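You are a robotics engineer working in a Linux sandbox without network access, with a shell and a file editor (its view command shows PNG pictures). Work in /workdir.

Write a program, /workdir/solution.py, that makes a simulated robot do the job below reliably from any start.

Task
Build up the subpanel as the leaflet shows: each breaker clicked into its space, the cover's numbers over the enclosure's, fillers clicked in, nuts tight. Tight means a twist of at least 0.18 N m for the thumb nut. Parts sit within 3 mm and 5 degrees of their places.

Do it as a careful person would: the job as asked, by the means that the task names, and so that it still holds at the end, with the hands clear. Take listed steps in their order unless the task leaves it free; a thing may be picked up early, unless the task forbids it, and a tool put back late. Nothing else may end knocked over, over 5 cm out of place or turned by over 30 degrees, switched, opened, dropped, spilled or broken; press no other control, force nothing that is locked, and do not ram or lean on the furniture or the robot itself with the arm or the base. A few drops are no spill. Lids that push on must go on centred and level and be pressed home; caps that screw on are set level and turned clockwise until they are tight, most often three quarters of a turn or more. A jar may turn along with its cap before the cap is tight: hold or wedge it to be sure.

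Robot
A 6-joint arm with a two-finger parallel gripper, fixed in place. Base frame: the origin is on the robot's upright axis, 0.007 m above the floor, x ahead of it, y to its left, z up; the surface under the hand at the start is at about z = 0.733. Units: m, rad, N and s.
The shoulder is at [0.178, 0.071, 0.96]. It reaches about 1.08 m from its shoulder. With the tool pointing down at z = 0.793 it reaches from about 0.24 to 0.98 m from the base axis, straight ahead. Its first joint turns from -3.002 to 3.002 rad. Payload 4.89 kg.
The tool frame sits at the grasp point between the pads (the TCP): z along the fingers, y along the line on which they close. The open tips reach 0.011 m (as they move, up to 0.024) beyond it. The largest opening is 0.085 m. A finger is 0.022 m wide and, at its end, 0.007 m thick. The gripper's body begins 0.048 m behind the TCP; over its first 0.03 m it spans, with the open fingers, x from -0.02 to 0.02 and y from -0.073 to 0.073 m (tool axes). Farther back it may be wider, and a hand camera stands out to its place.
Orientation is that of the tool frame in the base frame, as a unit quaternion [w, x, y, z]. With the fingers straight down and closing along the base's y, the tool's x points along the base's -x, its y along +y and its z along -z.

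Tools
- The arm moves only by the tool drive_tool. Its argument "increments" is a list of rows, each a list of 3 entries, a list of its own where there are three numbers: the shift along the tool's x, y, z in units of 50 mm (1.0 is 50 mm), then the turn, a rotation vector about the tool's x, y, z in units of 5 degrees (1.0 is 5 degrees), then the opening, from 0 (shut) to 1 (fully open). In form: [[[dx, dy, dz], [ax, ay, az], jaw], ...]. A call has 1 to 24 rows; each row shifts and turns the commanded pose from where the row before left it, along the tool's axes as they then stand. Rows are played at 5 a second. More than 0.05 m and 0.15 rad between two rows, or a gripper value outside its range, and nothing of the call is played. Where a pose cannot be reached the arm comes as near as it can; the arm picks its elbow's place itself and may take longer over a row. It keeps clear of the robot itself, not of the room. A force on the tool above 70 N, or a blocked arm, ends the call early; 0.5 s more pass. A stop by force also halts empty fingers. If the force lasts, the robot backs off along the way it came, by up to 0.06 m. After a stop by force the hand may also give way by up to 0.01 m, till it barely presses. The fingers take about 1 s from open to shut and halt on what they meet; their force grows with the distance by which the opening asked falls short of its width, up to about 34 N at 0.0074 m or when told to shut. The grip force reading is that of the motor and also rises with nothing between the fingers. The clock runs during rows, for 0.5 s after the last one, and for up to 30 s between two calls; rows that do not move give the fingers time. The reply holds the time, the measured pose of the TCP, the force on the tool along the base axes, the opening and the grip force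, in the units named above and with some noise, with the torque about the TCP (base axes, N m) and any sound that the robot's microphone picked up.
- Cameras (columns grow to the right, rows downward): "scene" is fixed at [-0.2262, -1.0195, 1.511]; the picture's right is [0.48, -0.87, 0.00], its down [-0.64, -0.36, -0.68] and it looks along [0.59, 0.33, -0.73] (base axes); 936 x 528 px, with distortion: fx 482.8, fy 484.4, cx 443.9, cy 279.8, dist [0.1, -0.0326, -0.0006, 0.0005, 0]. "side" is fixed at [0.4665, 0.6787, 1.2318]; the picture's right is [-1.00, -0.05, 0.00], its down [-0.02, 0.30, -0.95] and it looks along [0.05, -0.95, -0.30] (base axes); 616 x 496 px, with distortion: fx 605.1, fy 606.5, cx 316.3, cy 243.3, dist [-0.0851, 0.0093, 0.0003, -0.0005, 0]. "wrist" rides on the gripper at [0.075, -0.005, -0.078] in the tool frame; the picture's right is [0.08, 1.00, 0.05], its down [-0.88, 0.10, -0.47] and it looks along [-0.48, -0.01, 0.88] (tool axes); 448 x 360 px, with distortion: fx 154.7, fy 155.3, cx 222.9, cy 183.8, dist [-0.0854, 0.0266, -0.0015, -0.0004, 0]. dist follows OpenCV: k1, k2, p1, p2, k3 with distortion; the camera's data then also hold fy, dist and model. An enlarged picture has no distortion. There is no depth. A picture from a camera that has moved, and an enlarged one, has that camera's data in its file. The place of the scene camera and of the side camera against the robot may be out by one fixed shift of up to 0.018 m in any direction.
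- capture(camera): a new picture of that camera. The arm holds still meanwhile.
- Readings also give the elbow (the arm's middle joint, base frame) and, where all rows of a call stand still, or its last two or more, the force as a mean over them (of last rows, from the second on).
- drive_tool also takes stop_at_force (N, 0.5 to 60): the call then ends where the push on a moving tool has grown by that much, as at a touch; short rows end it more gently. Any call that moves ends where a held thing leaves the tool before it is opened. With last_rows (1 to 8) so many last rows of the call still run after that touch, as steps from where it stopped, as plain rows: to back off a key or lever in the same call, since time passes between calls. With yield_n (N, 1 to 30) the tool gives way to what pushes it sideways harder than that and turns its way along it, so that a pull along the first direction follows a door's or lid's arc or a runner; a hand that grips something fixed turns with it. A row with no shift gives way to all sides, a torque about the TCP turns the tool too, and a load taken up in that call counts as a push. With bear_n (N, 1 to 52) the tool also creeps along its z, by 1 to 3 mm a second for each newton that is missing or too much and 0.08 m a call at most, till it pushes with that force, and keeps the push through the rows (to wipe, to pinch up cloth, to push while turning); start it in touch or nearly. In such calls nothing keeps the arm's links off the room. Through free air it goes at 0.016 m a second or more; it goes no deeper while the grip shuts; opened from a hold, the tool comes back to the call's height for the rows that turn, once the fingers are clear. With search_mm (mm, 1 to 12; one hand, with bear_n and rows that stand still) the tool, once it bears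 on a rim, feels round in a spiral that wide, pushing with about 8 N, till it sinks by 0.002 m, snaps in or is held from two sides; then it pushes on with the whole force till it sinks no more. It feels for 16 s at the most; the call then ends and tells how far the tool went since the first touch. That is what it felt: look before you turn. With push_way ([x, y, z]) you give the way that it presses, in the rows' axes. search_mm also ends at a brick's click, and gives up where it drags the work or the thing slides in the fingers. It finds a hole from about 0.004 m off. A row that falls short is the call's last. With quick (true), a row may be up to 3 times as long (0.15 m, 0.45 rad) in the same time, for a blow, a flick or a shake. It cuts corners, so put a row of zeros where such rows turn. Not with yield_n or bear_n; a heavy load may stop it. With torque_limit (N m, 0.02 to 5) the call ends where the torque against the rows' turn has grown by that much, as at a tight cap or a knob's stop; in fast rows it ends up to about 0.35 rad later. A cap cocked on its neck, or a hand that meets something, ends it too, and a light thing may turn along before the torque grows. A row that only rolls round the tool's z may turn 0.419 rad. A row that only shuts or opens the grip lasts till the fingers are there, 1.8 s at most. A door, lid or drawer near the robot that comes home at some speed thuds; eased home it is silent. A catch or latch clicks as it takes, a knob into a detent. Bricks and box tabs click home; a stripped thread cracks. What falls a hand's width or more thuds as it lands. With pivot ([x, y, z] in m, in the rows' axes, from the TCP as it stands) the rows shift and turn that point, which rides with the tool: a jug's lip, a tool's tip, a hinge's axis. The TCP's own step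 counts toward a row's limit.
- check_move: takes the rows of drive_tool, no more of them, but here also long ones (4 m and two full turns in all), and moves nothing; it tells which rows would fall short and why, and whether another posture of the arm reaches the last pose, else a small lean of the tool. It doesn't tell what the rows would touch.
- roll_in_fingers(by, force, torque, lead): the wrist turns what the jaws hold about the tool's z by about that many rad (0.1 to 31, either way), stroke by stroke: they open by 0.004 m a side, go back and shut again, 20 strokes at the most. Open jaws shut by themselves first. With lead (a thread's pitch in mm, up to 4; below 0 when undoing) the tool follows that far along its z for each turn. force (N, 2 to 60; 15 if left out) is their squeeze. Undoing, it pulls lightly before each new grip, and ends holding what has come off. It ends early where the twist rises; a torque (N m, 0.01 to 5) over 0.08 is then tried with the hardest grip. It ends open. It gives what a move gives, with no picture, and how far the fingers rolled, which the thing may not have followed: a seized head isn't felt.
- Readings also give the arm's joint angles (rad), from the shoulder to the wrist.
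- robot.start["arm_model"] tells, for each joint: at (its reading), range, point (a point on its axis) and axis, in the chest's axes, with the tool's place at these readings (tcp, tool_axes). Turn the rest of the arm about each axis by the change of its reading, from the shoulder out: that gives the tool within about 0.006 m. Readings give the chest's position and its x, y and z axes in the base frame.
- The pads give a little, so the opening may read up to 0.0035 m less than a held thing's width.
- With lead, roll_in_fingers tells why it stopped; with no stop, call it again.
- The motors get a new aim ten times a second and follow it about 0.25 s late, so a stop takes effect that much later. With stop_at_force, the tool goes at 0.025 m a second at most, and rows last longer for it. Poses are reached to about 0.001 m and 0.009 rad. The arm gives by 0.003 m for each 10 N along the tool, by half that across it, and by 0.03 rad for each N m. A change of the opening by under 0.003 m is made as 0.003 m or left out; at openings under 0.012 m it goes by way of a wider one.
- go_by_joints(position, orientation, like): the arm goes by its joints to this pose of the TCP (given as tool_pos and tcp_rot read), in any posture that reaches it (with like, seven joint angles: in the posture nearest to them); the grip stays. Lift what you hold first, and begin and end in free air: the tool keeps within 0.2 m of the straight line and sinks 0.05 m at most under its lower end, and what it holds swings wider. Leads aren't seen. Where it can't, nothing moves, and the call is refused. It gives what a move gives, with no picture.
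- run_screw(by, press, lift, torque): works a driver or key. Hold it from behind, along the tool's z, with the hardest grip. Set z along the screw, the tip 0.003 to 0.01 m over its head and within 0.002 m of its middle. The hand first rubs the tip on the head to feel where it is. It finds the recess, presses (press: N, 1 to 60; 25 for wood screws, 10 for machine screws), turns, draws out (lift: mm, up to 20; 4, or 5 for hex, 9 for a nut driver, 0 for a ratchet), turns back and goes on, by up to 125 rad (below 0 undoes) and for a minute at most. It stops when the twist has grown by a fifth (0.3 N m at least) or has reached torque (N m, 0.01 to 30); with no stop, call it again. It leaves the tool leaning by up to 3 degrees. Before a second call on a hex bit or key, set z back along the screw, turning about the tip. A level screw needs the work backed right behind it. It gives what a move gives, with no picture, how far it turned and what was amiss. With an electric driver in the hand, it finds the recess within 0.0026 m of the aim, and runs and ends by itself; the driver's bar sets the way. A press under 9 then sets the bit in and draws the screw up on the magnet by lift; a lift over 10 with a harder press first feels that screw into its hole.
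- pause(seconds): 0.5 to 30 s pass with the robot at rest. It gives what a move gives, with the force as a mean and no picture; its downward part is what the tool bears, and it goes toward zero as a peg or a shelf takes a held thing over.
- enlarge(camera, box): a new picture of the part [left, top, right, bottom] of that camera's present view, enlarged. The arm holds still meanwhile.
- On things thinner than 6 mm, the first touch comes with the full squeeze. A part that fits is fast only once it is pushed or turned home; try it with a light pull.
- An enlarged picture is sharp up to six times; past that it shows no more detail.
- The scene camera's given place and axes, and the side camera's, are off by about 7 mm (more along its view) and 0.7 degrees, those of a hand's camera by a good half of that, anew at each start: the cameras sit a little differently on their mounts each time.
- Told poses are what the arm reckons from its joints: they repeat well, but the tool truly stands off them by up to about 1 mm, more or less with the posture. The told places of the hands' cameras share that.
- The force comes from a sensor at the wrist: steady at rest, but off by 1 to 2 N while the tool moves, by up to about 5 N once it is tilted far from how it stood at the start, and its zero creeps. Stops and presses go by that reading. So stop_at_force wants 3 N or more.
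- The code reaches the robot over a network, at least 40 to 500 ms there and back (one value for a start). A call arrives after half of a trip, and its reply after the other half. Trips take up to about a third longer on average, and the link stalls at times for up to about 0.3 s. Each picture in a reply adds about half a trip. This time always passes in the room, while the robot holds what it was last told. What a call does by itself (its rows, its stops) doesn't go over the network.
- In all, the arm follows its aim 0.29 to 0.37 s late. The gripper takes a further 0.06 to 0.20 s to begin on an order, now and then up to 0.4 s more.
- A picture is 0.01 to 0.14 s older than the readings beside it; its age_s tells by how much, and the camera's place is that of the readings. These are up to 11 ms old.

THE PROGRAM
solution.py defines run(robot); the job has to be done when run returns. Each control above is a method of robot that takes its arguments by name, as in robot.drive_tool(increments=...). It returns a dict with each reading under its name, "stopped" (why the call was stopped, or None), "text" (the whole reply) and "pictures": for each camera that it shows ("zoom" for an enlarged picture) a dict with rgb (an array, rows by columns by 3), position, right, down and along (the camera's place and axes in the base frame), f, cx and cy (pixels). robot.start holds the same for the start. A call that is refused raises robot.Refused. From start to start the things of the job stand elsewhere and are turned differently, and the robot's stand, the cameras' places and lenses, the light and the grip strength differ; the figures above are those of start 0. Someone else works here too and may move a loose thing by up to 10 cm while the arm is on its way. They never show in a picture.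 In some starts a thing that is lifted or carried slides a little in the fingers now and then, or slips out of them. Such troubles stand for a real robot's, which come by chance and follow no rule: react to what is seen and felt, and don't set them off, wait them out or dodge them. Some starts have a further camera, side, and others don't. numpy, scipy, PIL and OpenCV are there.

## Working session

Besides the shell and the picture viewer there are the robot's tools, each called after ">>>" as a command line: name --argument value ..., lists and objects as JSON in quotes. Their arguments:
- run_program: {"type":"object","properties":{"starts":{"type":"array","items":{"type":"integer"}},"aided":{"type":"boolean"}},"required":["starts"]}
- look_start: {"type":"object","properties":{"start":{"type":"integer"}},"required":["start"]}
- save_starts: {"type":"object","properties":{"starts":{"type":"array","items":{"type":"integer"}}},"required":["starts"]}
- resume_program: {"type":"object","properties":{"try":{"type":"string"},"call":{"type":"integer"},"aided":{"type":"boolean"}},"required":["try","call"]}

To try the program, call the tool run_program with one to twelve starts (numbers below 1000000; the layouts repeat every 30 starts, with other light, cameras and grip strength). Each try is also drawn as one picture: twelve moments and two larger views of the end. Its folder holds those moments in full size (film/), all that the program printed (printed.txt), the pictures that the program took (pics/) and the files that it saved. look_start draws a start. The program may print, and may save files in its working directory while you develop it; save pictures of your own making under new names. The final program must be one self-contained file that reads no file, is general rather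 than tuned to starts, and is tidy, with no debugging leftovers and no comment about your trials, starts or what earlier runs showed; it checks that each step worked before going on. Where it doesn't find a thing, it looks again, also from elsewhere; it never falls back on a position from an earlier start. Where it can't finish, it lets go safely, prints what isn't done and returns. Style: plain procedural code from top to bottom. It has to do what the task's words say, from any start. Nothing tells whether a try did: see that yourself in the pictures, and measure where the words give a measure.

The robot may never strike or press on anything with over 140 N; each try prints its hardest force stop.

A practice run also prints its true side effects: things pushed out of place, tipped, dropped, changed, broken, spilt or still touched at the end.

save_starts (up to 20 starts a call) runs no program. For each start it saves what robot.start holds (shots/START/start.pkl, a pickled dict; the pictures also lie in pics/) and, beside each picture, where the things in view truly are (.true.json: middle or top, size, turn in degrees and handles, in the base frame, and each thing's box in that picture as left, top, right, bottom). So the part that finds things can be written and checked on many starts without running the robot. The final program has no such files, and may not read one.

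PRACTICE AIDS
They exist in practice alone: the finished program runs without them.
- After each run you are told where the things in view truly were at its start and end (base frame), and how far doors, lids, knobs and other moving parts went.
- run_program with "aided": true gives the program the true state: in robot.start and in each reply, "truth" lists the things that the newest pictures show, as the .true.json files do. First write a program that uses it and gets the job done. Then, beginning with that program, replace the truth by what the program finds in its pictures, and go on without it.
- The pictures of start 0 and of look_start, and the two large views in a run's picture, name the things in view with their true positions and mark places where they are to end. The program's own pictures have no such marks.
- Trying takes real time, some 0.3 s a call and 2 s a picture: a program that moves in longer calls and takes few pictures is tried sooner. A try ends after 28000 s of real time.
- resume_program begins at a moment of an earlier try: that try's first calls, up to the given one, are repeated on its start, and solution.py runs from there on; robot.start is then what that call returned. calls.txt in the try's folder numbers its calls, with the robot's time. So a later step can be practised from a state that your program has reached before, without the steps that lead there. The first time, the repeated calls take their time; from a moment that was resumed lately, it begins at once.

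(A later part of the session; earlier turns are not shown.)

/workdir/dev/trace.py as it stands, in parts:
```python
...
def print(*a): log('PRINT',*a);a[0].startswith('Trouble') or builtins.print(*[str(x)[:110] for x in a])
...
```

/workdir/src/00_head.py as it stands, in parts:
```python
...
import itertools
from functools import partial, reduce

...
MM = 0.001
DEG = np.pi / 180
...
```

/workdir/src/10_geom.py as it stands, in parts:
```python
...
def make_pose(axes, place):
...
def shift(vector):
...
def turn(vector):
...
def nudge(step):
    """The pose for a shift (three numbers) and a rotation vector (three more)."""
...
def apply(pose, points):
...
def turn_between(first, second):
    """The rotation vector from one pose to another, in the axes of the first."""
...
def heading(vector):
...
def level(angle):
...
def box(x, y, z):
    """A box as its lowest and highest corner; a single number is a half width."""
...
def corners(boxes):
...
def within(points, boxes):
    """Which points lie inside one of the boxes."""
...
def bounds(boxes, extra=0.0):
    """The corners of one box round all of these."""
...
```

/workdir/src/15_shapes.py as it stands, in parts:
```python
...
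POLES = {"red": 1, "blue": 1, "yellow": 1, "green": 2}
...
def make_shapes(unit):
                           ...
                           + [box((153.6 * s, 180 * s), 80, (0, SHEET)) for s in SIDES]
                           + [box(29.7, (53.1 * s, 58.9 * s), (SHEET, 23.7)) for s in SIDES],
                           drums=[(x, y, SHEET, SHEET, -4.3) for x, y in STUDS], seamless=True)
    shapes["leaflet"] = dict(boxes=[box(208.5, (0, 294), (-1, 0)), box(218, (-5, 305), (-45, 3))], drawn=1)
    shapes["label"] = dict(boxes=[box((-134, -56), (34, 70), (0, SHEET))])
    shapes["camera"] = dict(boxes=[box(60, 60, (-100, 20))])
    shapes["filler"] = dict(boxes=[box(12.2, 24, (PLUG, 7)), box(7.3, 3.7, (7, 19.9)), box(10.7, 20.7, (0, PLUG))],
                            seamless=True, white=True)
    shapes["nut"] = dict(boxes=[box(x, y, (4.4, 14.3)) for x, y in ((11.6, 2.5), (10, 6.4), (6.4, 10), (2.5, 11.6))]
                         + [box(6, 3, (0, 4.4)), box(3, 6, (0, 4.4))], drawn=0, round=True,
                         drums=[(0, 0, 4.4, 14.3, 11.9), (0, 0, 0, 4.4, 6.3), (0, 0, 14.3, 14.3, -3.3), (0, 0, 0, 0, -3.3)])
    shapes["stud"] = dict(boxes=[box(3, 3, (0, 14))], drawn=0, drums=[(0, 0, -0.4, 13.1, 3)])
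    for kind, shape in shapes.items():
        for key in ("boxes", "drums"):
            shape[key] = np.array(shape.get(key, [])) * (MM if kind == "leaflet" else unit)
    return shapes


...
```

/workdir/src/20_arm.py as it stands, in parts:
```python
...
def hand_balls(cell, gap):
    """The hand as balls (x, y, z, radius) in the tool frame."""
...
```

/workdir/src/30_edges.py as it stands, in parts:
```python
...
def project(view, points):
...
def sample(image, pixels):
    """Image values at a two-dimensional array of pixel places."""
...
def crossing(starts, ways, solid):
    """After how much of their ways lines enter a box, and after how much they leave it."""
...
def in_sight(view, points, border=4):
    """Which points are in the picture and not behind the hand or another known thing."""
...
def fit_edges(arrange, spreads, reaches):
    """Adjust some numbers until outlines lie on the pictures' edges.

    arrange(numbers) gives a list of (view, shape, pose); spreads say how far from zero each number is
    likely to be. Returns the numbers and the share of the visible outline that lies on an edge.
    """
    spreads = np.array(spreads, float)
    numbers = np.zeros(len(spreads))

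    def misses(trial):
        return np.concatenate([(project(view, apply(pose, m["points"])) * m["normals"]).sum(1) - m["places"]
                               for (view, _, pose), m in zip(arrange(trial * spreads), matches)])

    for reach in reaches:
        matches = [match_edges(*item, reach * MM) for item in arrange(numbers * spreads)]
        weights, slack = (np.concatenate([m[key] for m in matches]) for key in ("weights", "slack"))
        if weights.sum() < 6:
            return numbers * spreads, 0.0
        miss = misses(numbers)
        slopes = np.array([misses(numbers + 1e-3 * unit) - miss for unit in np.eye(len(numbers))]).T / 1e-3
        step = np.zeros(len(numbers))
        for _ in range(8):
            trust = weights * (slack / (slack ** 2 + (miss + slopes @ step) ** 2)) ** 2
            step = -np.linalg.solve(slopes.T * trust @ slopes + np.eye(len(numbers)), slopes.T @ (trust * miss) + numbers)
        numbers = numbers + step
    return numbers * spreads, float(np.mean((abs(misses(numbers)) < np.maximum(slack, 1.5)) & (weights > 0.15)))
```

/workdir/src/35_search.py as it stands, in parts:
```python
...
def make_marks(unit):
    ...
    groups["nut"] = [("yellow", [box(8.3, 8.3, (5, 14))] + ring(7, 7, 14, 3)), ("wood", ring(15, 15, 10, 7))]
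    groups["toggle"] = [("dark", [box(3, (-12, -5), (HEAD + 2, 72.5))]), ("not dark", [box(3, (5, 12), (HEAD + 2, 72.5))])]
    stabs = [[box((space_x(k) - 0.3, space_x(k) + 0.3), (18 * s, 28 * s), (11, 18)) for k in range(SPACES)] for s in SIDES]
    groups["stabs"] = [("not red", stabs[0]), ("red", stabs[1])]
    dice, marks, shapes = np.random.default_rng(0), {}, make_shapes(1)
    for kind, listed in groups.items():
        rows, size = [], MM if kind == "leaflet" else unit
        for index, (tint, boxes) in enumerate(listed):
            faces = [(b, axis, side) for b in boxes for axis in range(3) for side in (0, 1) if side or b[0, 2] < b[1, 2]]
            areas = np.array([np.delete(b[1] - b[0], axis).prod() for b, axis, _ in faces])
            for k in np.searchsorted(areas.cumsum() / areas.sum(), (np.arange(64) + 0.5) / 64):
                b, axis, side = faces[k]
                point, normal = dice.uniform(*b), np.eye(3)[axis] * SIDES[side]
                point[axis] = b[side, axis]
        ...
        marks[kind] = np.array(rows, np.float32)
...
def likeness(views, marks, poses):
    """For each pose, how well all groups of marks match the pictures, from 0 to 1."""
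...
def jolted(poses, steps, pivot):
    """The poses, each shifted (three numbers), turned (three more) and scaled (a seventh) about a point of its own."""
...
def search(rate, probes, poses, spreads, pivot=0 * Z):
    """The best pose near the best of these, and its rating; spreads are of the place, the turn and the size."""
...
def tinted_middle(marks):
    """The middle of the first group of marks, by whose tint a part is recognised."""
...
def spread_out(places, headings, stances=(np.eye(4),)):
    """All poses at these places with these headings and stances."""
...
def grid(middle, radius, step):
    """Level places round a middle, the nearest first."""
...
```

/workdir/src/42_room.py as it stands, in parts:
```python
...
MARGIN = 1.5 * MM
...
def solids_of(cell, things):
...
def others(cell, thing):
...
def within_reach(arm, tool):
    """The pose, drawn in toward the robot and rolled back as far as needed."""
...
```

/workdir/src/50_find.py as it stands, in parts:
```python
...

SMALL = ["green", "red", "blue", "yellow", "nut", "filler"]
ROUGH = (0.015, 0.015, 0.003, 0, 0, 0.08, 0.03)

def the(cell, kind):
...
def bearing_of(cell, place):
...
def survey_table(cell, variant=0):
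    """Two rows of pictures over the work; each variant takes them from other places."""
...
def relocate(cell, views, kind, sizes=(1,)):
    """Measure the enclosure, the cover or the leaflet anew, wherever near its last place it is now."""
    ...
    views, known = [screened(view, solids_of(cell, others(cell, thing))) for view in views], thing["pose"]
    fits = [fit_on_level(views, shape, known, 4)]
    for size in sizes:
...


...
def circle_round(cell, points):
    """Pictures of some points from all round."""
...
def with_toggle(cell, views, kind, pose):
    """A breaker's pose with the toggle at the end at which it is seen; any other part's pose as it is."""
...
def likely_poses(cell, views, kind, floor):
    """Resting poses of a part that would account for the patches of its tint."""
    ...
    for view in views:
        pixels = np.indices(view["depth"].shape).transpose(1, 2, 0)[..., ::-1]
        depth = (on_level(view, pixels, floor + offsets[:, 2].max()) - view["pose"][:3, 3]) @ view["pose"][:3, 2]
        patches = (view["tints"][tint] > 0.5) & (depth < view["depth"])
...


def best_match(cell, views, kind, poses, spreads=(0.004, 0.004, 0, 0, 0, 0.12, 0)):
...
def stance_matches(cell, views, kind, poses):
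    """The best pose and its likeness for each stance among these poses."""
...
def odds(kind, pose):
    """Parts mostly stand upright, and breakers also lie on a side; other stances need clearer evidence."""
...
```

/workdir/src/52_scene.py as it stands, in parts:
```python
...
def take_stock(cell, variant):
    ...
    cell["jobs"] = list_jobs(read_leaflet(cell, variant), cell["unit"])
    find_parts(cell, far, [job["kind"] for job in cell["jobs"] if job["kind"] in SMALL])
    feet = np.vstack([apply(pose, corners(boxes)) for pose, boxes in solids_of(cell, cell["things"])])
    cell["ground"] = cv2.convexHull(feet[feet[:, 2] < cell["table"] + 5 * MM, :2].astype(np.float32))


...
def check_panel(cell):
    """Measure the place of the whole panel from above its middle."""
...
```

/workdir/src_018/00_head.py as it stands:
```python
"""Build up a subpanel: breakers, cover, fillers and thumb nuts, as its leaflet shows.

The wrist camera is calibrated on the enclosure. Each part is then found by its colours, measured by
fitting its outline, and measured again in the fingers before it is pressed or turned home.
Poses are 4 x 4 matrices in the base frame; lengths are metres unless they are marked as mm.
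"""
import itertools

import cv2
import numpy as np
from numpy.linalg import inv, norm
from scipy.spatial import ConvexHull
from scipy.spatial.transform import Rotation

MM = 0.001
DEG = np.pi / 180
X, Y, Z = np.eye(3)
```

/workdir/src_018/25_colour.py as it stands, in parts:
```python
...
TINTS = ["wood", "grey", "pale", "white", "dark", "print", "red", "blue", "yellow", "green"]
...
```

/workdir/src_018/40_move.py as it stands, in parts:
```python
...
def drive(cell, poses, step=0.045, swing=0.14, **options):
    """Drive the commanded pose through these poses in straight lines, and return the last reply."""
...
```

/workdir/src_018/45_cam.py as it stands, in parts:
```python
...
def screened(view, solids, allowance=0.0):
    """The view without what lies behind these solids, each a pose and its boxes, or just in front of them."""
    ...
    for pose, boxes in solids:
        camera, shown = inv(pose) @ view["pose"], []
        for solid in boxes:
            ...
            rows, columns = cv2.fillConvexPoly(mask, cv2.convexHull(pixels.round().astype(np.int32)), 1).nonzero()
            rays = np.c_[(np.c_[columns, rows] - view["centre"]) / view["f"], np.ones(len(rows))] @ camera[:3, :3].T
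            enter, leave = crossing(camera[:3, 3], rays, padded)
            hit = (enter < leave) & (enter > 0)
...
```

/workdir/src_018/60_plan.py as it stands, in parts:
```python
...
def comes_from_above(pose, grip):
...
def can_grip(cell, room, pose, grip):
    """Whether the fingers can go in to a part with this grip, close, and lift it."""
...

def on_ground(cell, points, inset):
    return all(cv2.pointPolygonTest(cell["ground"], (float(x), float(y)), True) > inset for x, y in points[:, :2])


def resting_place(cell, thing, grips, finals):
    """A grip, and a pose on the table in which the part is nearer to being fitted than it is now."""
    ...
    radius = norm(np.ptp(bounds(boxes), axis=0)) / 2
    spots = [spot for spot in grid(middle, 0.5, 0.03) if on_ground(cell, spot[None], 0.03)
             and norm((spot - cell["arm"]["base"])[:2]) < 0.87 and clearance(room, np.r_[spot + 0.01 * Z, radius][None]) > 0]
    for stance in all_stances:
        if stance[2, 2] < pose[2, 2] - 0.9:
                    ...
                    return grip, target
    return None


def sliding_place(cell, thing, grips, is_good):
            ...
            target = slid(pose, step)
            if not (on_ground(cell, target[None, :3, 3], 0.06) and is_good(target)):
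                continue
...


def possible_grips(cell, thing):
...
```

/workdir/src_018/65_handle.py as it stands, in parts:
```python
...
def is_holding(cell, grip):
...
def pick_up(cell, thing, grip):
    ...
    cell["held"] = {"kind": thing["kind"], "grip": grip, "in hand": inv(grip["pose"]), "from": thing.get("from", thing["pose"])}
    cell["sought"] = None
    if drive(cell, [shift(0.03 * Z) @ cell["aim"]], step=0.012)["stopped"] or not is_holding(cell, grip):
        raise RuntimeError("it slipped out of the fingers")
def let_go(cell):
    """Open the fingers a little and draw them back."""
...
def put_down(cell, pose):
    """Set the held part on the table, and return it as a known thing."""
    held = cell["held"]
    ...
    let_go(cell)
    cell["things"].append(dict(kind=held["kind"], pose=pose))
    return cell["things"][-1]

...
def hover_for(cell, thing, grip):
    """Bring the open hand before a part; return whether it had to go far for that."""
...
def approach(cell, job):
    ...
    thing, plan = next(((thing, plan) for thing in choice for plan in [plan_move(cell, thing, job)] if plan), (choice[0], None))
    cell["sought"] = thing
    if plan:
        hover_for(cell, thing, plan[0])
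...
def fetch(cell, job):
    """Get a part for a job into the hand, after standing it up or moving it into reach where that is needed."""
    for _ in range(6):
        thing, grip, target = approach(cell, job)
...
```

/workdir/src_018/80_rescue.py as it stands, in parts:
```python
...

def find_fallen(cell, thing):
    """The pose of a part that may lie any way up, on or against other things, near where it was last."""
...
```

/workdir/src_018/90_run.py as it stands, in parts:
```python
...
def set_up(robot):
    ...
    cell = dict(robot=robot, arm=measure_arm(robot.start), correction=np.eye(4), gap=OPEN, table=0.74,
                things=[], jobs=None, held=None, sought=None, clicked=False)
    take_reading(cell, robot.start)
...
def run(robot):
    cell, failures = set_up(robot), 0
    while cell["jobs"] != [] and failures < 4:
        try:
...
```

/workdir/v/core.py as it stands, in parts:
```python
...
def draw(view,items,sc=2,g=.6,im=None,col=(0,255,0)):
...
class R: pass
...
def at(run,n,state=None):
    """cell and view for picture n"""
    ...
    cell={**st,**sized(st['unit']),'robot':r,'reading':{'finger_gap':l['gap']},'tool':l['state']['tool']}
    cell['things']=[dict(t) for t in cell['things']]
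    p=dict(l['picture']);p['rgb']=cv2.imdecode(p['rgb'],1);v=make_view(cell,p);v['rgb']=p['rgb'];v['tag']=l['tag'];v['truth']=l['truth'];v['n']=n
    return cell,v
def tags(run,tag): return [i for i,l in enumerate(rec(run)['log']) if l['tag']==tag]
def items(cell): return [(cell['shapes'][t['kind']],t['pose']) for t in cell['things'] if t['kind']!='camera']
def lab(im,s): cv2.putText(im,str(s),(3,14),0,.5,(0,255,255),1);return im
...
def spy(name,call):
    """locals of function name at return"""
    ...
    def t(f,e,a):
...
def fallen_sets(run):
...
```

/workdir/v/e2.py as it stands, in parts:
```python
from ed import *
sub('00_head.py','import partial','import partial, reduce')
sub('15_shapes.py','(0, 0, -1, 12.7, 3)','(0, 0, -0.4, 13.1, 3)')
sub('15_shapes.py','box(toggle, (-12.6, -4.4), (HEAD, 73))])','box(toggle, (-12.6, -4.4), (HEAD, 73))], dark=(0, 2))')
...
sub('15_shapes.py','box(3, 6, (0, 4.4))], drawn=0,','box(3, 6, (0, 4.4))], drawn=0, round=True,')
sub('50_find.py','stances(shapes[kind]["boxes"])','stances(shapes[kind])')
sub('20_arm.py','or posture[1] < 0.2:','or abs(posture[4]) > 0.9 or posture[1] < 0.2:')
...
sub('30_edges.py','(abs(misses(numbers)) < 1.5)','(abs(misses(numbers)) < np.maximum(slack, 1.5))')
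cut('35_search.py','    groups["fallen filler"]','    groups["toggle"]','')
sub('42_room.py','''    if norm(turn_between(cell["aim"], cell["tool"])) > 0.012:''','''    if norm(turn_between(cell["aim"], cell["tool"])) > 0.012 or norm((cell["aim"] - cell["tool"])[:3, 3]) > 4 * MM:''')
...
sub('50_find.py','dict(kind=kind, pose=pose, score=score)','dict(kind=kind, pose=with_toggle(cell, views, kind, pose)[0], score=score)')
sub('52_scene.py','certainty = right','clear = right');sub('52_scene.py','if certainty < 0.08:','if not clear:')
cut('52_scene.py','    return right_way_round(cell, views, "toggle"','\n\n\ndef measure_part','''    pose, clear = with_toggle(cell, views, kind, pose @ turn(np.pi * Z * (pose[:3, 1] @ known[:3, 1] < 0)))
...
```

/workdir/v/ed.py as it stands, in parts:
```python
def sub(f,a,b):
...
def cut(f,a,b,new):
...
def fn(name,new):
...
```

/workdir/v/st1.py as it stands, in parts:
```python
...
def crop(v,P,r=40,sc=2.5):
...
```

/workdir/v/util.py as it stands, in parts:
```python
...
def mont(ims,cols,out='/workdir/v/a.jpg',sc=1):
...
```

View /workdir/v/a.jpg

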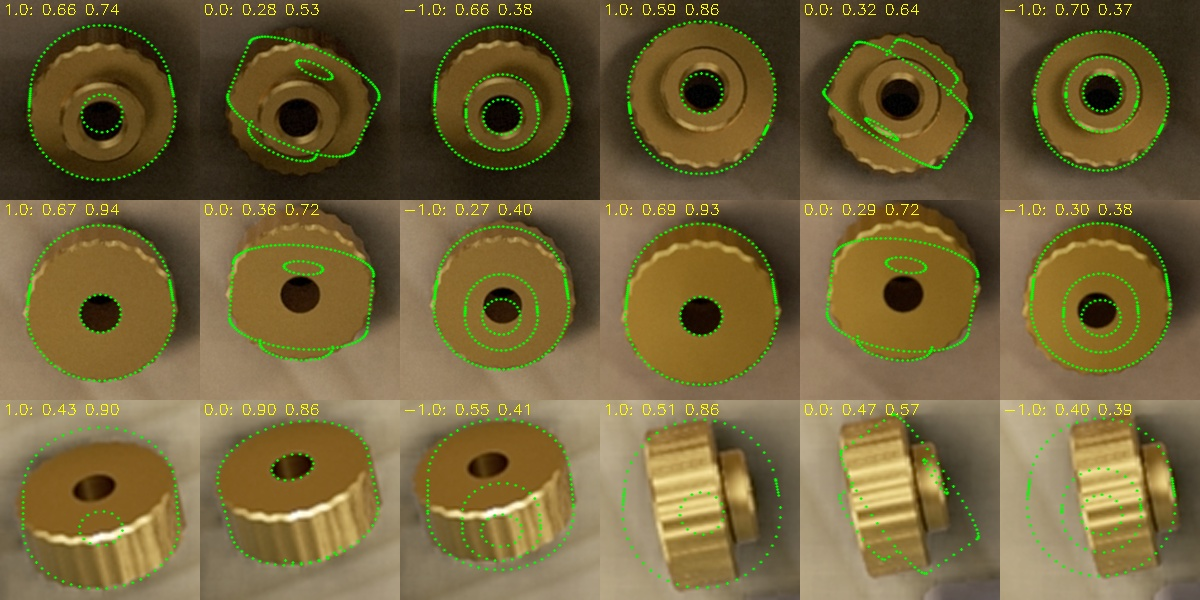

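```bash
cd /workdir/v && export OMP_NUM_THREADS=1; cat > e3.py <<'E'
from ed import *
sub('15_shapes.py','(0, 0, 0, 4.4, 6.3)','(0, 0, 0, 4.4, 6.8)')
sub('35_search.py','for side in (0, 1) if side or b[0, 2] < b[1, 2]]','for side in (0, 1)\n                     if side or b[0, 2] < b[1, 2] or kind in SMALL]')
sub('50_find.py','SMALL = ["green", "red", "blue", "yellow", "nut", "filler"]\n','')
sub('15_shapes.py','EASEL =','SMALL = ["green", "red", "blue", "yellow", "nut", "filler"]\nEASEL =')
fn('find_fallen','''
def tinted_places(views, tint, middle, floor):
    """Places in space, at any height, at which many views agree on a patch of this tint; the best come first."""
    places = grid(np.r_[middle[:2], floor], 0.7, 0.008)[:, None] + np.outer(np.arange(0.006, 0.13, 0.008), Z)
    hits, seen = 0.0, 1.5
    for view in views:
        pixels = project(view, places)
        visible = (places - view["pose"][:3, 3]) @ view["pose"][:3, 2] < sample(view["depth"], pixels)
        hits, seen = hits + visible * sample(cv2.blur(view["tints"][tint], (5, 5)), pixels), seen + visible
    places, votes = places.reshape(-1, 3), (hits / seen).ravel()
    while votes.max() > 0.3:
        yield places[votes.argmax()]
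        votes[norm(places - places[votes.argmax()], axis=1) < 0.04] = 0


def rays_near(views, tint, place, radius):
    """Lines of sight near a place, most of them by a tint's patches: start, way, reach and worth if tinted or dark."""
    rows, chances = [], []
    for view in views:
        distance = apply(inv(view["pose"]), place)[2]
        pixel, tinted, dark = distance / view["f"], view["tints"][tint], view["tints"][TINTS.index("dark")]
        near = (norm(pixels_of(view) - project(view, place), axis=2) * pixel < radius) & (view["depth"] > distance - 0.02)
        apart = cv2.distanceTransform((tinted < 0.5).astype(np.uint8), cv2.DIST_L2, 3)[near] * pixel
        rows.append(np.c_[np.tile(view["pose"][:3, 3], (len(apart), 1)), ways_through(view, pixels_of(view)[near]),
                          view["depth"][near], 2 * tinted[near] - 1, 0.6 * dark[near] - 0.5])
        chances.append(np.where(apart < 5 * MM, 1, 0.08) * abs(pixel))
    chances = np.concatenate(chances)
    return np.random.default_rng(0).choice(np.vstack(rows), 1600, p=chances / chances.sum()).astype(np.float32)


def coverage(shape, rays, poses):
    """For each pose, how well the shape accounts for what is seen along these lines of sight, up to about 1."""
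    poses = poses.astype(np.float32)
    starts, ways = (rays[:, :3] - poses[:, None, :3, 3]) @ poses[:, :3, :3], rays[:, 3:6] @ poses[:, :3, :3]
    reach, worth = rays[:, 6], 0
    for index, solid in enumerate(shape["boxes"]):
        enter, leave = crossing(starts, ways, solid)
        hit = (enter < leave) & (enter < reach)
        reach, worth = np.where(hit, enter, reach), np.where(hit, rays[:, 7 + (index in shape.get("dark", ()))], worth)
    return worth.sum(1) / (np.maximum(rays[:, 7], 0).sum() + 0.02 * len(rays))


def fit_freely(cell, views, kind, place):
    """The pose, any way up, of a small part whose tint is seen at a place, and how well it fits."""
    shape, pivot = cell["shapes"][kind], tinted_middle(cell["marks"][kind])
    rays = rays_near(views, own_tint(kind), place, norm(corners(shape["boxes"]) - pivot, axis=1).max() + 0.012)
    poses = jolted(shift(place - pivot), np.random.default_rng(0).normal(size=(8000, 7)) * [0.006, 0.006, 0.006, 3, 3, 3, 0], pivot)
    pose, _ = search(partial(coverage, shape), rays, poses, [0.003] * 3 + [0.2] * 3 + [0], pivot)
    twins = [pose @ shift(pivot) @ make_pose(axes, 0) @ shift(-pivot) for axes in Rotation.create_group("O").as_matrix()]
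    pose, score = search(partial(coverage, shape), rays, np.array(twins), [0.0015] * 3 + [0.08] * 3 + [0], pivot)
    pose, share = fit_in_space(views, shape, pose, 3)
    return pose, score, share


def own_tint(kind):
    return TINTS.index({"nut": "yellow", "filler": "white"}.get(kind, kind))


def fit_in_space(views, shape, pose, reach):
    """A pose after fitting the outline by any moves within reach (mm), and the share of the outline that was seen."""
    spreads = np.repeat([1, 2 / abs(shape["boxes"]).max()], 3) * reach * MM
    numbers, share = fit_edges(lambda step: [(view, shape, pose @ nudge(step)) for view in views], spreads,
                               np.geomspace(reach, 1, 4 + int(reach / 4)))
    return pose @ nudge(numbers), share


def hiding(cell, views, kind):
    alike = [other for other in cell["things"] if other["kind"] in (kind, "leaflet") or {kind, other["kind"]} == {"yellow", "nut"}]
    alike += [{**the(cell, "cover"), "kind": "label"}] * (kind == "filler")
    return [screened(screened(view, solids_of(cell, cell["things"])), solids_of(cell, alike), 0.03) for view in views]
''')
fn('on_level','''
def pixels_of(view):
    return np.indices(view["depth"].shape).transpose(1, 2, 0)[..., ::-1]


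def ways_through(view, pixels):
    flat = (pixels - view["centre"]) / view["f"]
    return np.concatenate([flat, np.ones_like(flat[..., :1])], -1) @ view["pose"][:3, :3].T


def on_level(view, pixels, height):
    """Where the rays through these pixels meet a level plane."""
    eye, ways = view["pose"][:3, 3], ways_through(view, pixels)
    return eye + ways * (height - eye[2]) / np.minimum(ways[..., 2:], -1e-3)
''')
sub('50_find.py','''        pixels = np.indices(view["depth"].shape).transpose(1, 2, 0)[..., ::-1]
        depth = (on_level(view, pixels,''','''        depth = (on_level(view, pixels_of(view),''')
sub('45_cam.py','''            rays = np.c_[(np.c_[columns, rows] - view["centre"]) / view["f"], np.ones(len(rows))] @ camera[:3, :3].T
            enter, leave = crossing(camera[:3, 3], rays, padded)''','''            enter, leave = crossing(eye, ways_through(view, np.c_[columns, rows]) @ pose[:3, :3], padded)''')
sub('45_cam.py','camera, shown = inv(pose) @ view["pose"], []','eye, shown = apply(inv(pose), view["pose"][:3, 3]), []')
E
python3 e3.py; cat > ff.py <<'E'
from st1 import *
import time
ims=[]
def show(cell,views,kind,p,txt,k=3):
    sh=cell['shapes'][kind];c=apply(p,bounds(sh['boxes']).mean(0));R=norm(np.ptp(bounds(sh['boxes']),axis=0))*.6
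    V=[v for v in views if in_sight(v,apply(p,tinted_middle(cell['marks'][kind]))[None],20)[0]] or views
    for v in [V[i] for i in np.linspace(len(V)//2,len(V)-1,k).astype(int)]:
        r=int(v['f']*R/norm(c-v['pose'][:3,3]));w=crop(v,c,r);w['tone']=w['rgb']
        ims.append(lab(cv2.resize(draw(w,[(sh,p)],85/r,.6),(170,170)),txt) if w['rgb'].size else np.zeros((170,170,3),np.uint8));txt=''
if __name__=='__main__':
 for a in sys.argv[1:]:
    k,i=a.split(':');run='018_start'+k;N=fallen_sets(run)[int(i)][:8];V=[at(run,n) for n in N];cell=V[0][0];s=cell['sought'];kind=s['kind']
    cell['things']=[t for t in cell['things'] if not np.array_equal(t['pose'],s['pose'])]
    t0=time.time();views=hiding(cell,[v for _,v in V],kind)
    for place in itertools.islice(tinted_places(views,own_tint(kind),s['pose'][:3,3],cell['table']),2):
        p,sc,sh=fit_freely(cell,views,kind,place);print(a,kind,place,'%.2f %.2f'%(sc,sh),p[2,:3],'%.1f'%((p[2,3]-cell['table'])*1e3),'t%.0f'%(time.time()-t0))
        if sc>.4: show(cell,views,kind,p,'%s %.2f %.2f'%(a,sc,sh),2)
 mont(ims,8)
E
python3 ff.py 9:0 10:0 10:1 11:0 13:0 15:0 15:1 15:2 18:0 18:2
```

```text
9:0 green [ 0.94 -0.05  0.8 ] 0.70 0.67 [ 0.02 -1.   -0.06] 41.8 t3
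9:0 green [ 0.97 -0.08  0.77] 0.80 0.86 [0.01 1.   0.01] 33.6 t5
10:0 nut [0.92 0.08 0.81] 0.72 0.73 [-0.12  0.83 -0.54] 72.4 t4
10:0 nut [ 0.88 -0.06  0.85] 0.30 0.60 [-0.58  0.16  0.8 ] 101.8 t7
10:1 nut [0.91 0.14 0.74] 0.85 0.82 [-0.53  0.32 -0.79] 13.6 t4
10:1 nut [ 0.88 -0.05  0.86] 0.38 0.50 [-0.86 -0.49  0.12] 114.4 t7
11:0 red [0.68 0.12 0.85] 0.87 0.00 [-0.6   0.55  0.58] 81.3 t2
11:0 red [0.63 0.28 0.76] 0.63 0.00 [ 0.05 -0.07  1.  ] -34.5 t4
13:0 green [0.98 0.05 0.86] -0.43 0.67 [-0.27  0.09 -0.96] 185.7 t3
13:0 green [0.73 0.29 0.77] 0.67 0.94 [-0.01  0.74 -0.67] 56.4 t5
15:0 green [ 0.85 -0.26  0.81] 0.89 0.81 [ 1.    0.03 -0.03] 46.2 t3
15:0 green [ 0.88 -0.25  0.79] 0.88 0.79 [ 1.    0.03 -0.03] 46.4 t5
15:1 red [ 0.83 -0.17  0.78] 0.81 0.84 [1.   0.01 0.04] 33.2 t3
15:1 red [ 0.87 -0.17  0.77] 0.81 0.84 [1.   0.01 0.04] 32.9 t4
15:2 nut [ 0.64 -0.35  0.75] 0.75 0.83 [0.89 0.44 0.15] 12.1 t4
15:2 nut [ 0.8  -0.25  0.85] 0.34 0.72 [-0.18  0.28  0.94] 98.1 t7
18:0 yellow [ 0.61 -0.16  0.85] 0.68 0.91 [-0.3   0.68  0.67] 61.7 t3
18:0 yellow [ 0.61 -0.11  0.78] 0.20 0.52 [-0.39 -0.73  0.56] 13.4 t5
18:2 red [ 0.7  -0.22  0.81] 0.63 0.65 [ 0.27 -0.1   0.96] 19.2 t3
18:2 red [ 0.72 -0.24  0.77] 0.45 0.58 [-0.65  0.71  0.26] 32.8 t4
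```

View /workdir/v/a.jpg

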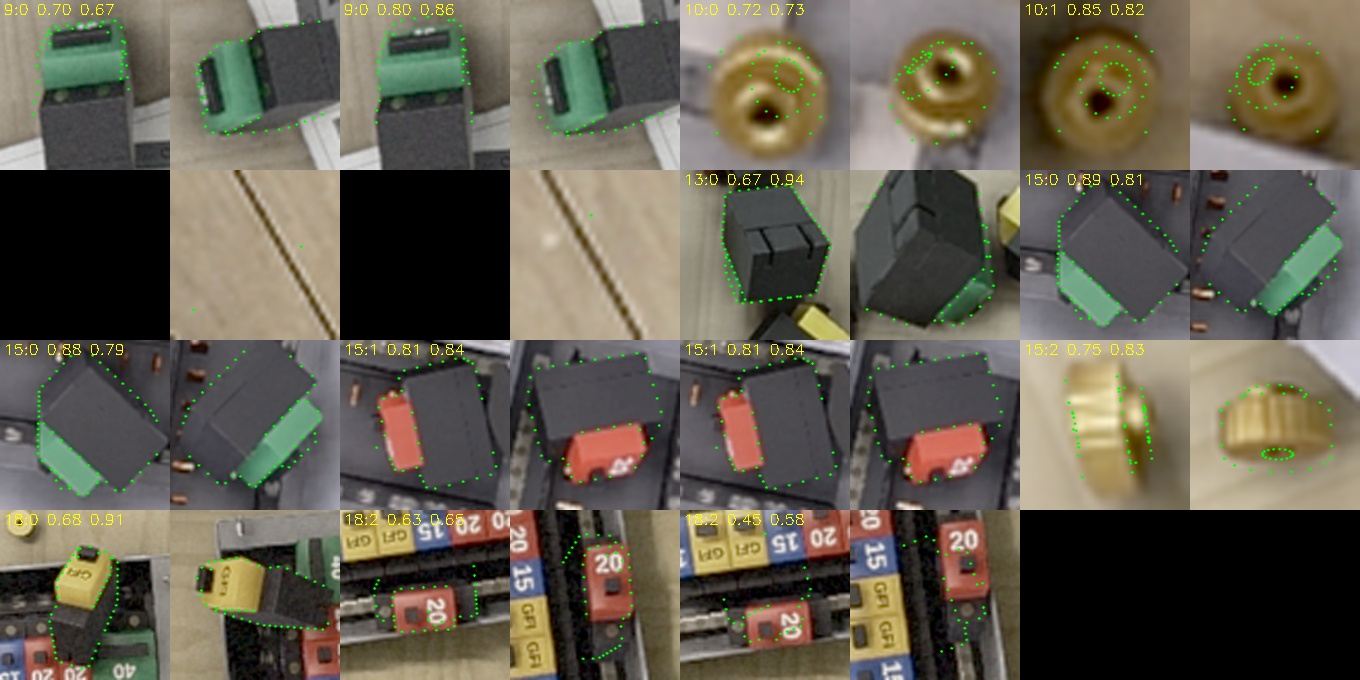

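```bash
cd /workdir/v && export OMP_NUM_THREADS=1; grep -h find_parts ../runs/01[78]*/log.txt | grep -o "'[a-z][01]\.[0-9]*'" | tr -d "'" | python3 -c "
import sys,numpy as np,collections
d=collections.defaultdict(list)
for l in sys.stdin: d[l[0]].append(float(l[1:]))
for k,a in d.items(): print(k,len(a),np.percentile(a,[0,2,10,25,50]))"
cat > ../src/55_fallen.py <<'E'


# ---------------------------------------------------------------- finding parts that lie any way up, on anything

def own_tint(kind):
    return TINTS.index({"nut": "yellow", "filler": "white"}.get(kind, kind))


def without_lookalikes(cell, views, kind):
    """The views without the known things that have the tint of this kind of part."""
    alike = [other for other in cell["things"] if other["kind"] in (kind, "leaflet") or {kind, other["kind"]} == {"yellow", "nut"}]
    alike += [{**the(cell, "cover"), "kind": "label"}] * (kind == "filler")
    return [screened(screened(view, solids_of(cell, cell["things"])), solids_of(cell, alike), 0.03) for view in views]


def tinted_places(views, tint, middle):
    """Places in space at which many views agree on a patch of this tint; the best come first."""
    places = grid(middle, 0.8, 0.008)[:, None] + np.outer(np.arange(0.006, 0.13, 0.008), Z)
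    hits, seen = 0.0, 1.5
    for view in views:
        pixels = project(view, places)
        visible = (places - view["pose"][:3, 3]) @ view["pose"][:3, 2] < sample(view["depth"], pixels)
        hits, seen = hits + visible * sample(cv2.blur(view["tints"][tint], (5, 5)), pixels), seen + visible
    places, votes = places.reshape(-1, 3), (hits / seen).ravel()
    while votes.max() > 0.25:
        yield places[votes.argmax()]
        votes[norm(places - places[votes.argmax()], axis=1) < 0.05] = 0


def rays_near(views, tint, place, radius):
    """Lines of sight near a place, most of them by a tint's patches: start, way, reach, worth if tinted and if dark."""
    rows, chances = [np.zeros(9)], [[1e-9]]
    for view in views:
        distance = max(apply(inv(view["pose"]), place)[2], 0.01)
        pixel, tinted, dark = distance / view["f"], view["tints"][tint], view["tints"][TINTS.index("dark")]
        near = (norm(pixels_of(view) - project(view, place), axis=2) * pixel < radius) & (view["depth"] > distance - 0.02)
        apart = cv2.distanceTransform((tinted < 0.5).astype(np.uint8), cv2.DIST_L2, 3)[near] * pixel
        rows.append(np.c_[np.tile(view["pose"][:3, 3], (len(apart), 1)), ways_through(view, pixels_of(view)[near]),
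                          view["depth"][near], 2 * tinted[near] - 1, 0.6 * dark[near] - 0.5 - 0.5 * tinted[near]])
        chances.append(np.where(apart < 5 * MM, 1, 0.08) * pixel)
    chances = np.concatenate(chances)
    return np.random.default_rng(0).choice(np.vstack(rows), 2400, p=chances / chances.sum()).astype(np.float32)


def coverage(shape, rays, poses):
    """For each pose, how well the shape accounts for what is seen along these lines of sight, up to about 1."""
    poses = poses.astype(np.float32)
    starts, ways = (rays[:, :3] - poses[:, None, :3, 3]) @ poses[:, :3, :3], rays[:, 3:6] @ poses[:, :3, :3]
    reach, worth = rays[:, 6], 0
    for index, solid in enumerate(shape["boxes"]):
        enter, leave = crossing(starts, ways, solid)
        hit = (enter < leave) & (enter < reach)
        reach, worth = np.where(hit, enter, reach), np.where(hit, rays[:, 7 + (index in shape.get("dark", ()))], worth)
    return worth.sum(1) / (np.maximum(rays[:, 7], 0).sum() + 0.02 * len(rays))


def fit_in_space(views, shape, pose, reach):
    """A pose after fitting the outline by any moves within reach (mm), and the share of the outline that was seen."""
    spreads = np.repeat([1, 2 / abs(shape["boxes"]).max()], 3) * reach * MM
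    numbers, share = fit_edges(lambda step: [(view, shape, pose @ nudge(step)) for view in views], spreads,
                               np.geomspace(reach, 1, 4 + int(reach / 2)))
    return pose @ nudge(numbers), share


def fit_freely(cell, views, kind, place):
    """The pose of a small part whose tint is seen at a place, and how well its colours and its outline fit."""
    shape, pivot, found = cell["shapes"][kind], tinted_middle(cell["marks"][kind]), []
    rays = rays_near(views, own_tint(kind), place, norm(corners(shape["boxes"]) - pivot, axis=1).max() + 0.012)
    steps = np.random.default_rng(0).normal(size=(8000, 7)) * [0.006, 0.006, 0.006, 3, 3, 3, 0]
    rough, _ = search(partial(coverage, shape), rays, jolted(shift(place - pivot), steps, pivot), [0.003] * 3 + [0.2] * 3 + [0], pivot)
    for axis in (0 * Z, X, Y, Z):
        twin = rough @ shift(pivot) @ turn(np.pi * axis) @ shift(-pivot)
        pose, score = search(partial(coverage, shape), rays, twin[None], [0.001] * 3 + [0.08] * 3 + [0], pivot)
        pose, share = fit_in_space(views, shape, pose, 3)
        found.append((pose, score * share))
    return max(found, key=lambda entry: entry[1])


def as_it_lies(cell, kind, pose):
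    """A thing that rests on the table if its pose is nearly one of its stances there, and else lies askew."""
    shape = cell["shapes"][kind]
    if shape.get("round"):
        pose = pose @ turn(heading(-pose[2]) * Z)
    stance, points = max(cell["stances"][kind], key=lambda stance: stance[2, :3] @ pose[2, :3]), corners(shape["boxes"])
    way = pose @ inv(stance)
    resting = shift([*way[:2, 3], cell["table"]]) @ turn(heading(way[:3, 0]) * Z) @ stance
    askew = norm(apply(pose, points) - apply(resting, points), axis=1).max() > 5 * MM
    return dict(kind=kind, pose=pose if askew else resting, askew=askew)


def find_fallen(cell, views, kind):
    """Add to the known things one more small part of this kind, after a close look from all round."""
    views = without_lookalikes(cell, views, kind)
    places = tinted_places(views, own_tint(kind), the(cell, "enclosure")["pose"][:3, 3])
    for place in itertools.islice((place for place in places if on_ground(cell, place[None], -0.12)), 4):
        pose, score = fit_freely(cell, views, kind, place)
        if score > 0.25:
            close = without_lookalikes(cell, circle_round(cell, apply(pose, bounds(cell["shapes"][kind]["boxes"], 0.025))), kind)
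            pose, score = fit_freely(cell, close, kind, apply(pose, tinted_middle(cell["marks"][kind])))
            if score > 0.3:
                return cell["things"].append(as_it_lies(cell, kind, pose))


def find_loose_cover(cell, views):
    """Measure the cover anew; it may lie on the table or have fallen onto something."""
    cover = the(cell, "cover")
    views = views + circle_round(cell, apply(cover["pose"], bounds(cell["shapes"]["cover"]["boxes"], 0.07)))
    views = [screened(view, solids_of(cell, [the(cell, "leaflet")])) for view in views]
    steps = np.random.default_rng(0).normal(size=(40000, 7)) * [0.05, 0.05, 0.025, 0.2, 0.2, 0.4, 0] + [0, 0, 0.04, 0, 0, 0, 0]
    starts = [best_match(cell, views, "cover", jolted(cover["pose"], steps * free, 0 * Z), np.repeat([0.008, 0.06], (3, 4)) * free)[0]
              for free in ([1, 1, 0, 0, 0, 1, 0], [1, 1, 1, 1, 1, 1, 0])]
    pose, share = max((fit_in_space(views, cell["shapes"]["cover"], start, 10) for start in starts), key=lambda fit: fit[1])
    if share < 0.45:
        raise RuntimeError("the cover was not found")
    cover.update(as_it_lies(cell, "cover", pose))
E
cat > ../src/80_rescue.py <<'E'


# ---------------------------------------------------------------- after a mishap

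def raise_hand(cell):
    rise = max(cell["table"] + 0.18 - cell["aim"][2, 3], 0)
    drive(cell, [within_reach(cell["arm"], shift(share * rise * Z) @ cell["aim"]) for share in (0.5, 1)], step=0.01)


def empty_hand(cell):
    """Put back what the hand holds, or note where a cover was lost, and raise the hand."""
    held = cell["held"]
    if held and is_holding(cell, held["grip"]):
        try:
            raise_hand(cell)
            put_down(cell, held["from"])
        except RuntimeError as trouble:
            print(f"Trouble putting the {held['kind']} back: {trouble}")
    if cell["held"] and held["kind"] == "cover":
        pose = cell["tool"] @ held["in hand"]
        cell["things"].append({**held, "pose": shift([*pose[:2, 3], cell["table"]]) @ turn(heading(pose[:3, 0]) * Z)})
    let_go(cell)
    raise_hand(cell)


def set_straight(cell, thing, variant):
    """Take a part off what it lies on and put it on the table; each variant favours other grips."""
    grips = sorted(possible_grips(cell, thing), key=lambda grip: (thing["pose"] @ grip["spin"] @ grip["pose"])[2, 2])
    grips = grips[variant % max(len(grips), 1):]
    finals = [grip for grip in cell["grips"][thing["kind"]] if grip["final"]]
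    plan = grips and ((grips[0], thing["from"]) if "from" in thing else resting_place(cell, thing, grips, finals))
    if not plan:
        raise RuntimeError(f"the {thing['kind']} lies where it can't be gripped")
    grip, thing["from"] = plan
    hover_for(cell, thing, grip)
    pick_up(cell, thing, grip)
    put_down(cell, thing["from"])


def missing_parts(cell):
    wanted = Counter(job["kind"] for job in cell["jobs"] if job["kind"] in SMALL)
    return list((wanted - Counter(thing["kind"] for thing in cell["things"] if not thing.get("fitted"))).elements())


def look_again(cell, variant):
    """Find all things anew, since any of them may have been moved, and clear away those that have fallen onto others."""
    views = survey_table(cell, variant)
    cell["things"] = [thing for thing in cell["things"] if thing.get("fitted") or thing["kind"] not in SMALL]
    relocate(cell, views, "leaflet")
    if cell["jobs"][0]["kind"] == "cover":
        find_loose_cover(cell, views)
    else:
        relocate(cell, views, "cover")
    if the(cell, "cover").get("askew"):
        set_straight(cell, the(cell, "cover"), variant)
        views = survey_table(cell, variant)
    if not the(cell, "cover").get("fitted"):
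        relocate(cell, views, "enclosure")
    check_panel(cell)
    find_parts(cell, views, 0.7)
    if variant % 2:
        cell["things"] = [thing for thing in cell["things"] if thing.get("fitted") or thing["kind"] not in SMALL
                          or thing["kind"] != cell["jobs"][0]["kind"]]
    if missing_parts(cell):
        more = circle_round(cell, apply(the(cell, "enclosure")["pose"], corners([box(0.24, 0.14, (0, 0.1))])))
        for kind in missing_parts(cell):
            find_fallen(cell, views + more, kind)
        find_parts(cell, views, 0.42)
    for thing in sorted((thing for thing in cell["things"] if thing.get("askew")), key=lambda thing: -thing["pose"][2, 3]):
        set_straight(cell, thing, variant)
        check_panel(cell)
E
cat > e4.py <<'E'
from ed import *
sub('00_head.py','from functools','from collections import Counter\nfrom functools')
sub('15_shapes.py','dict(boxes=[box(x, y, (4.4, 14.3)) for x, y in ((11.6, 2.5), (10, 6.4), (6.4, 10), (2.5, 11.6))]\n                         + [box(6, 3, (0, 4.4)), box(3, 6, (0, 4.4))], drawn=0, round=True,',
 'dict(boxes=[box(3, 3, (0, 14.3)), box(6.3, 3, (0, 4.4)), box(3, 6.3, (0, 4.4))]\n                         + [box(x, y, (4.4, 14.3)) for x, y in ((11.8, 3), (10.3, 7), (7, 10.3), (3, 11.8))],\n                         drawn=0, dark=(0,), round=True,')
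fn('find_parts','''
def find_parts(cell, views, least):
    """Add to the known things as many of the missing parts as the views show on the table, with at least this likeness."""
    panel = inv(the(cell, "enclosure")["pose"])
    for kinds, allowance in ((POLES, 0), (("nut", "filler"), 1)):
        views = [screened(view, solids_of(cell, cell["things"]), allowance) for view in views]
        for kind in sorted((kind for kind in missing_parts(cell) if kind in kinds), key=SMALL.index):
            poses = likely_poses(cell, views, kind, cell["table"])
            places = poses[:, :3, :3] @ tinted_middle(cell["marks"][kind]) + poses[:, :3, 3]
            outside = ~within(apply(panel, places), np.array([box(180, 80, 100)]) * cell["unit"])
            found = stance_matches(cell, views, kind, poses[outside & on_ground(cell, places, -0.12)])
            pose, score = max(found, key=lambda entry: entry[1] * odds(kind, entry[0]), default=(None, 0))
            if score > least:
                cell["things"].append(dict(kind=kind, pose=with_toggle(cell, views, kind, pose)[0], score=score))
                views = [screened(view, solids_of(cell, cell["things"][-1:]), 0.06) for view in views]
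''')
sub('52_scene.py','find_parts(cell, far, [job["kind"] for job in cell["jobs"] if job["kind"] in SMALL])','find_parts(cell, far, 0.42)')
sub('52_scene.py','''    cell["ground"] = cv2.convexHull(feet[feet[:, 2] < cell["table"] + 5 * MM, :2].astype(np.float32))''','''    cell["ground"] = ConvexHull(feet[feet[:, 2] < cell["table"] + 5 * MM, :2]).equations''')
fn('on_ground','''
def on_ground(cell, places, inset):
    """Which places lie so far inside the part of the table over which the things were spread at first."""
    return (places[..., :2] @ cell["ground"][:, :2].T + cell["ground"][:, 2] < -inset).all(-1)


def suits(cell, stance, grip):
    """Whether the hand stays above the table with this grip on a part in this stance."""
    tool, hand = stance @ grip["spin"] @ grip["pose"], hand_balls(cell, grip["width"])
    return comes_from_above(stance, grip) and (apply(tool, hand[:, :3])[:, 2] - hand[:, 3]).min() > MARGIN
''')
sub('60_plan.py','on_ground(cell, spot[None], 0.03)','on_ground(cell, spot, 0.03)');sub('60_plan.py','target[None, :3, 3]','target[:3, 3]');sub('55_fallen.py','place[None], -0.12','place, -0.12')
cut('60_plan.py','    for stance in all_stances:','    return None','''    roomy, outward = (room[0], room[1] + 6 * MM), shift(0.01 * level(bearing_of(cell, middle)))
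    for stance in all_stances:
        if stance[2, 2] < pose[2, 2] - 0.9:
            break
        onward = [grip for grip in cell["grips"][kind] if suits(cell, stance, grip) and (stance @ grip["spin"] @ grip["pose"])[2, 2] < -0.6
                  and any(better[2, 2] > stance[2, 2] + 0.01 and suits(cell, better, grip) for better in all_stances)]
        usable = [grip for grip in grips if suits(cell, stance, grip)]
        usable.sort(key=lambda grip: round(max((p @ grip["spin"] @ grip["pose"])[2, 2] for p in (pose, stance)), 2))
        for spot, grip in itertools.product(spots[:5] + spots[5:125:5], usable[:6]):
            for target in sorted(spread_out([spot], np.arange(0, 360, 30) * DEG, [stance]), key=lambda p: norm(turn_between(pose, p))):
                if can_grip(cell, room, target, grip) and any(can_grip(cell, roomy, outward @ target, after) for after in onward or finals):
                    return grip, target
''')
sub('90_run.py','sought=None, clicked=False','clicked=False, ground=np.zeros((0, 3))')
sub('65_handle.py','    cell["sought"] = None\n','');sub('65_handle.py','    cell["sought"] = thing\n','')
sub('65_handle.py','''    cell["things"].append(dict(kind=held["kind"], pose=pose))
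    return cell["things"][-1]''','''    cell["things"].append(dict(kind=held["kind"], pose=pose))''')
sub('65_handle.py','Set the held part on the table, and return it as a known thing.','Set the held part on the table.')
sub('90_run.py','failures < 4','failures < 7');sub('65_handle.py','for _ in range(6):','for _ in range(8):')
E
python3 e4.py
python3 - <<'E'
s=open('core.py').read()
s=s.replace("""    cell['things']=[dict(t) for t in cell['things']]
""","""    cell['things']=[dict(t) for t in cell['things']]
    g=cell.get('ground',np.zeros((0,3)));cell['ground']=ConvexHull(g[:,0]).equations if g.ndim==3 else g
""");open('core.py','w').write(s)
s=open('ff.py').read()
s=s[:s.index("    k,i=a.split")]+'''    k,i=a.split(':');run='018_start'+k;N=fallen_sets(run)[int(i)];V=[at(run,n) for n in N];cell=V[0][0];s=cell['sought'];kind=s['kind'];V=[v for _,v in V]
    cell['things']=[t for t in cell['things'] if not np.array_equal(t['pose'],s['pose'])]
    import core;core.circle_round=lambda c,p:V[8:]
    t0=time.time();l=spy('find_fallen',lambda:find_fallen(cell,V[:8],kind));t=cell['things'][-1];p=t['pose']
    print(a,t['kind'],t.get('askew'),'%.2f'%l['score'],p[2,:3],'%.1f'%((p[2,3]-cell['table'])*1e3),'t%.0f'%(time.time()-t0),'grips',len(possible_grips(cell,t)))
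    show(cell,l['close'],kind,p,'%s %.2f'%(a,l['score']),2)
 mont(ims,8)
''';open('ff.py','w').write(s)
E
python3 ff.py 9:0 10:0 10:1 15:0 15:1 15:2 18:0 18:2
```

```text
9:0 green False 0.74 [ 0. -1.  0.] 34.7 t7 grips 6
10:0 nut True 0.62 [-0.11 -0.   -0.99] 78.0 t13 grips 32
10:1 nut False 0.74 [-0.  0. -1.] 13.9 t12 grips 16
15:0 green True 0.74 [-1.   -0.03 -0.04] 47.3 t8 grips 30
15:1 red True 0.67 [-1. -0. -0.] 34.1 t7 grips 41
15:2 nut False 0.64 [-1.  0.  0.] 12.4 t12 grips 0
18:0 yellow True 0.56 [-0.3   0.69  0.66] 62.5 t7 grips 12
18:2 red True 0.50 [0. 0. 1.] 18.6 t7 grips 31
```

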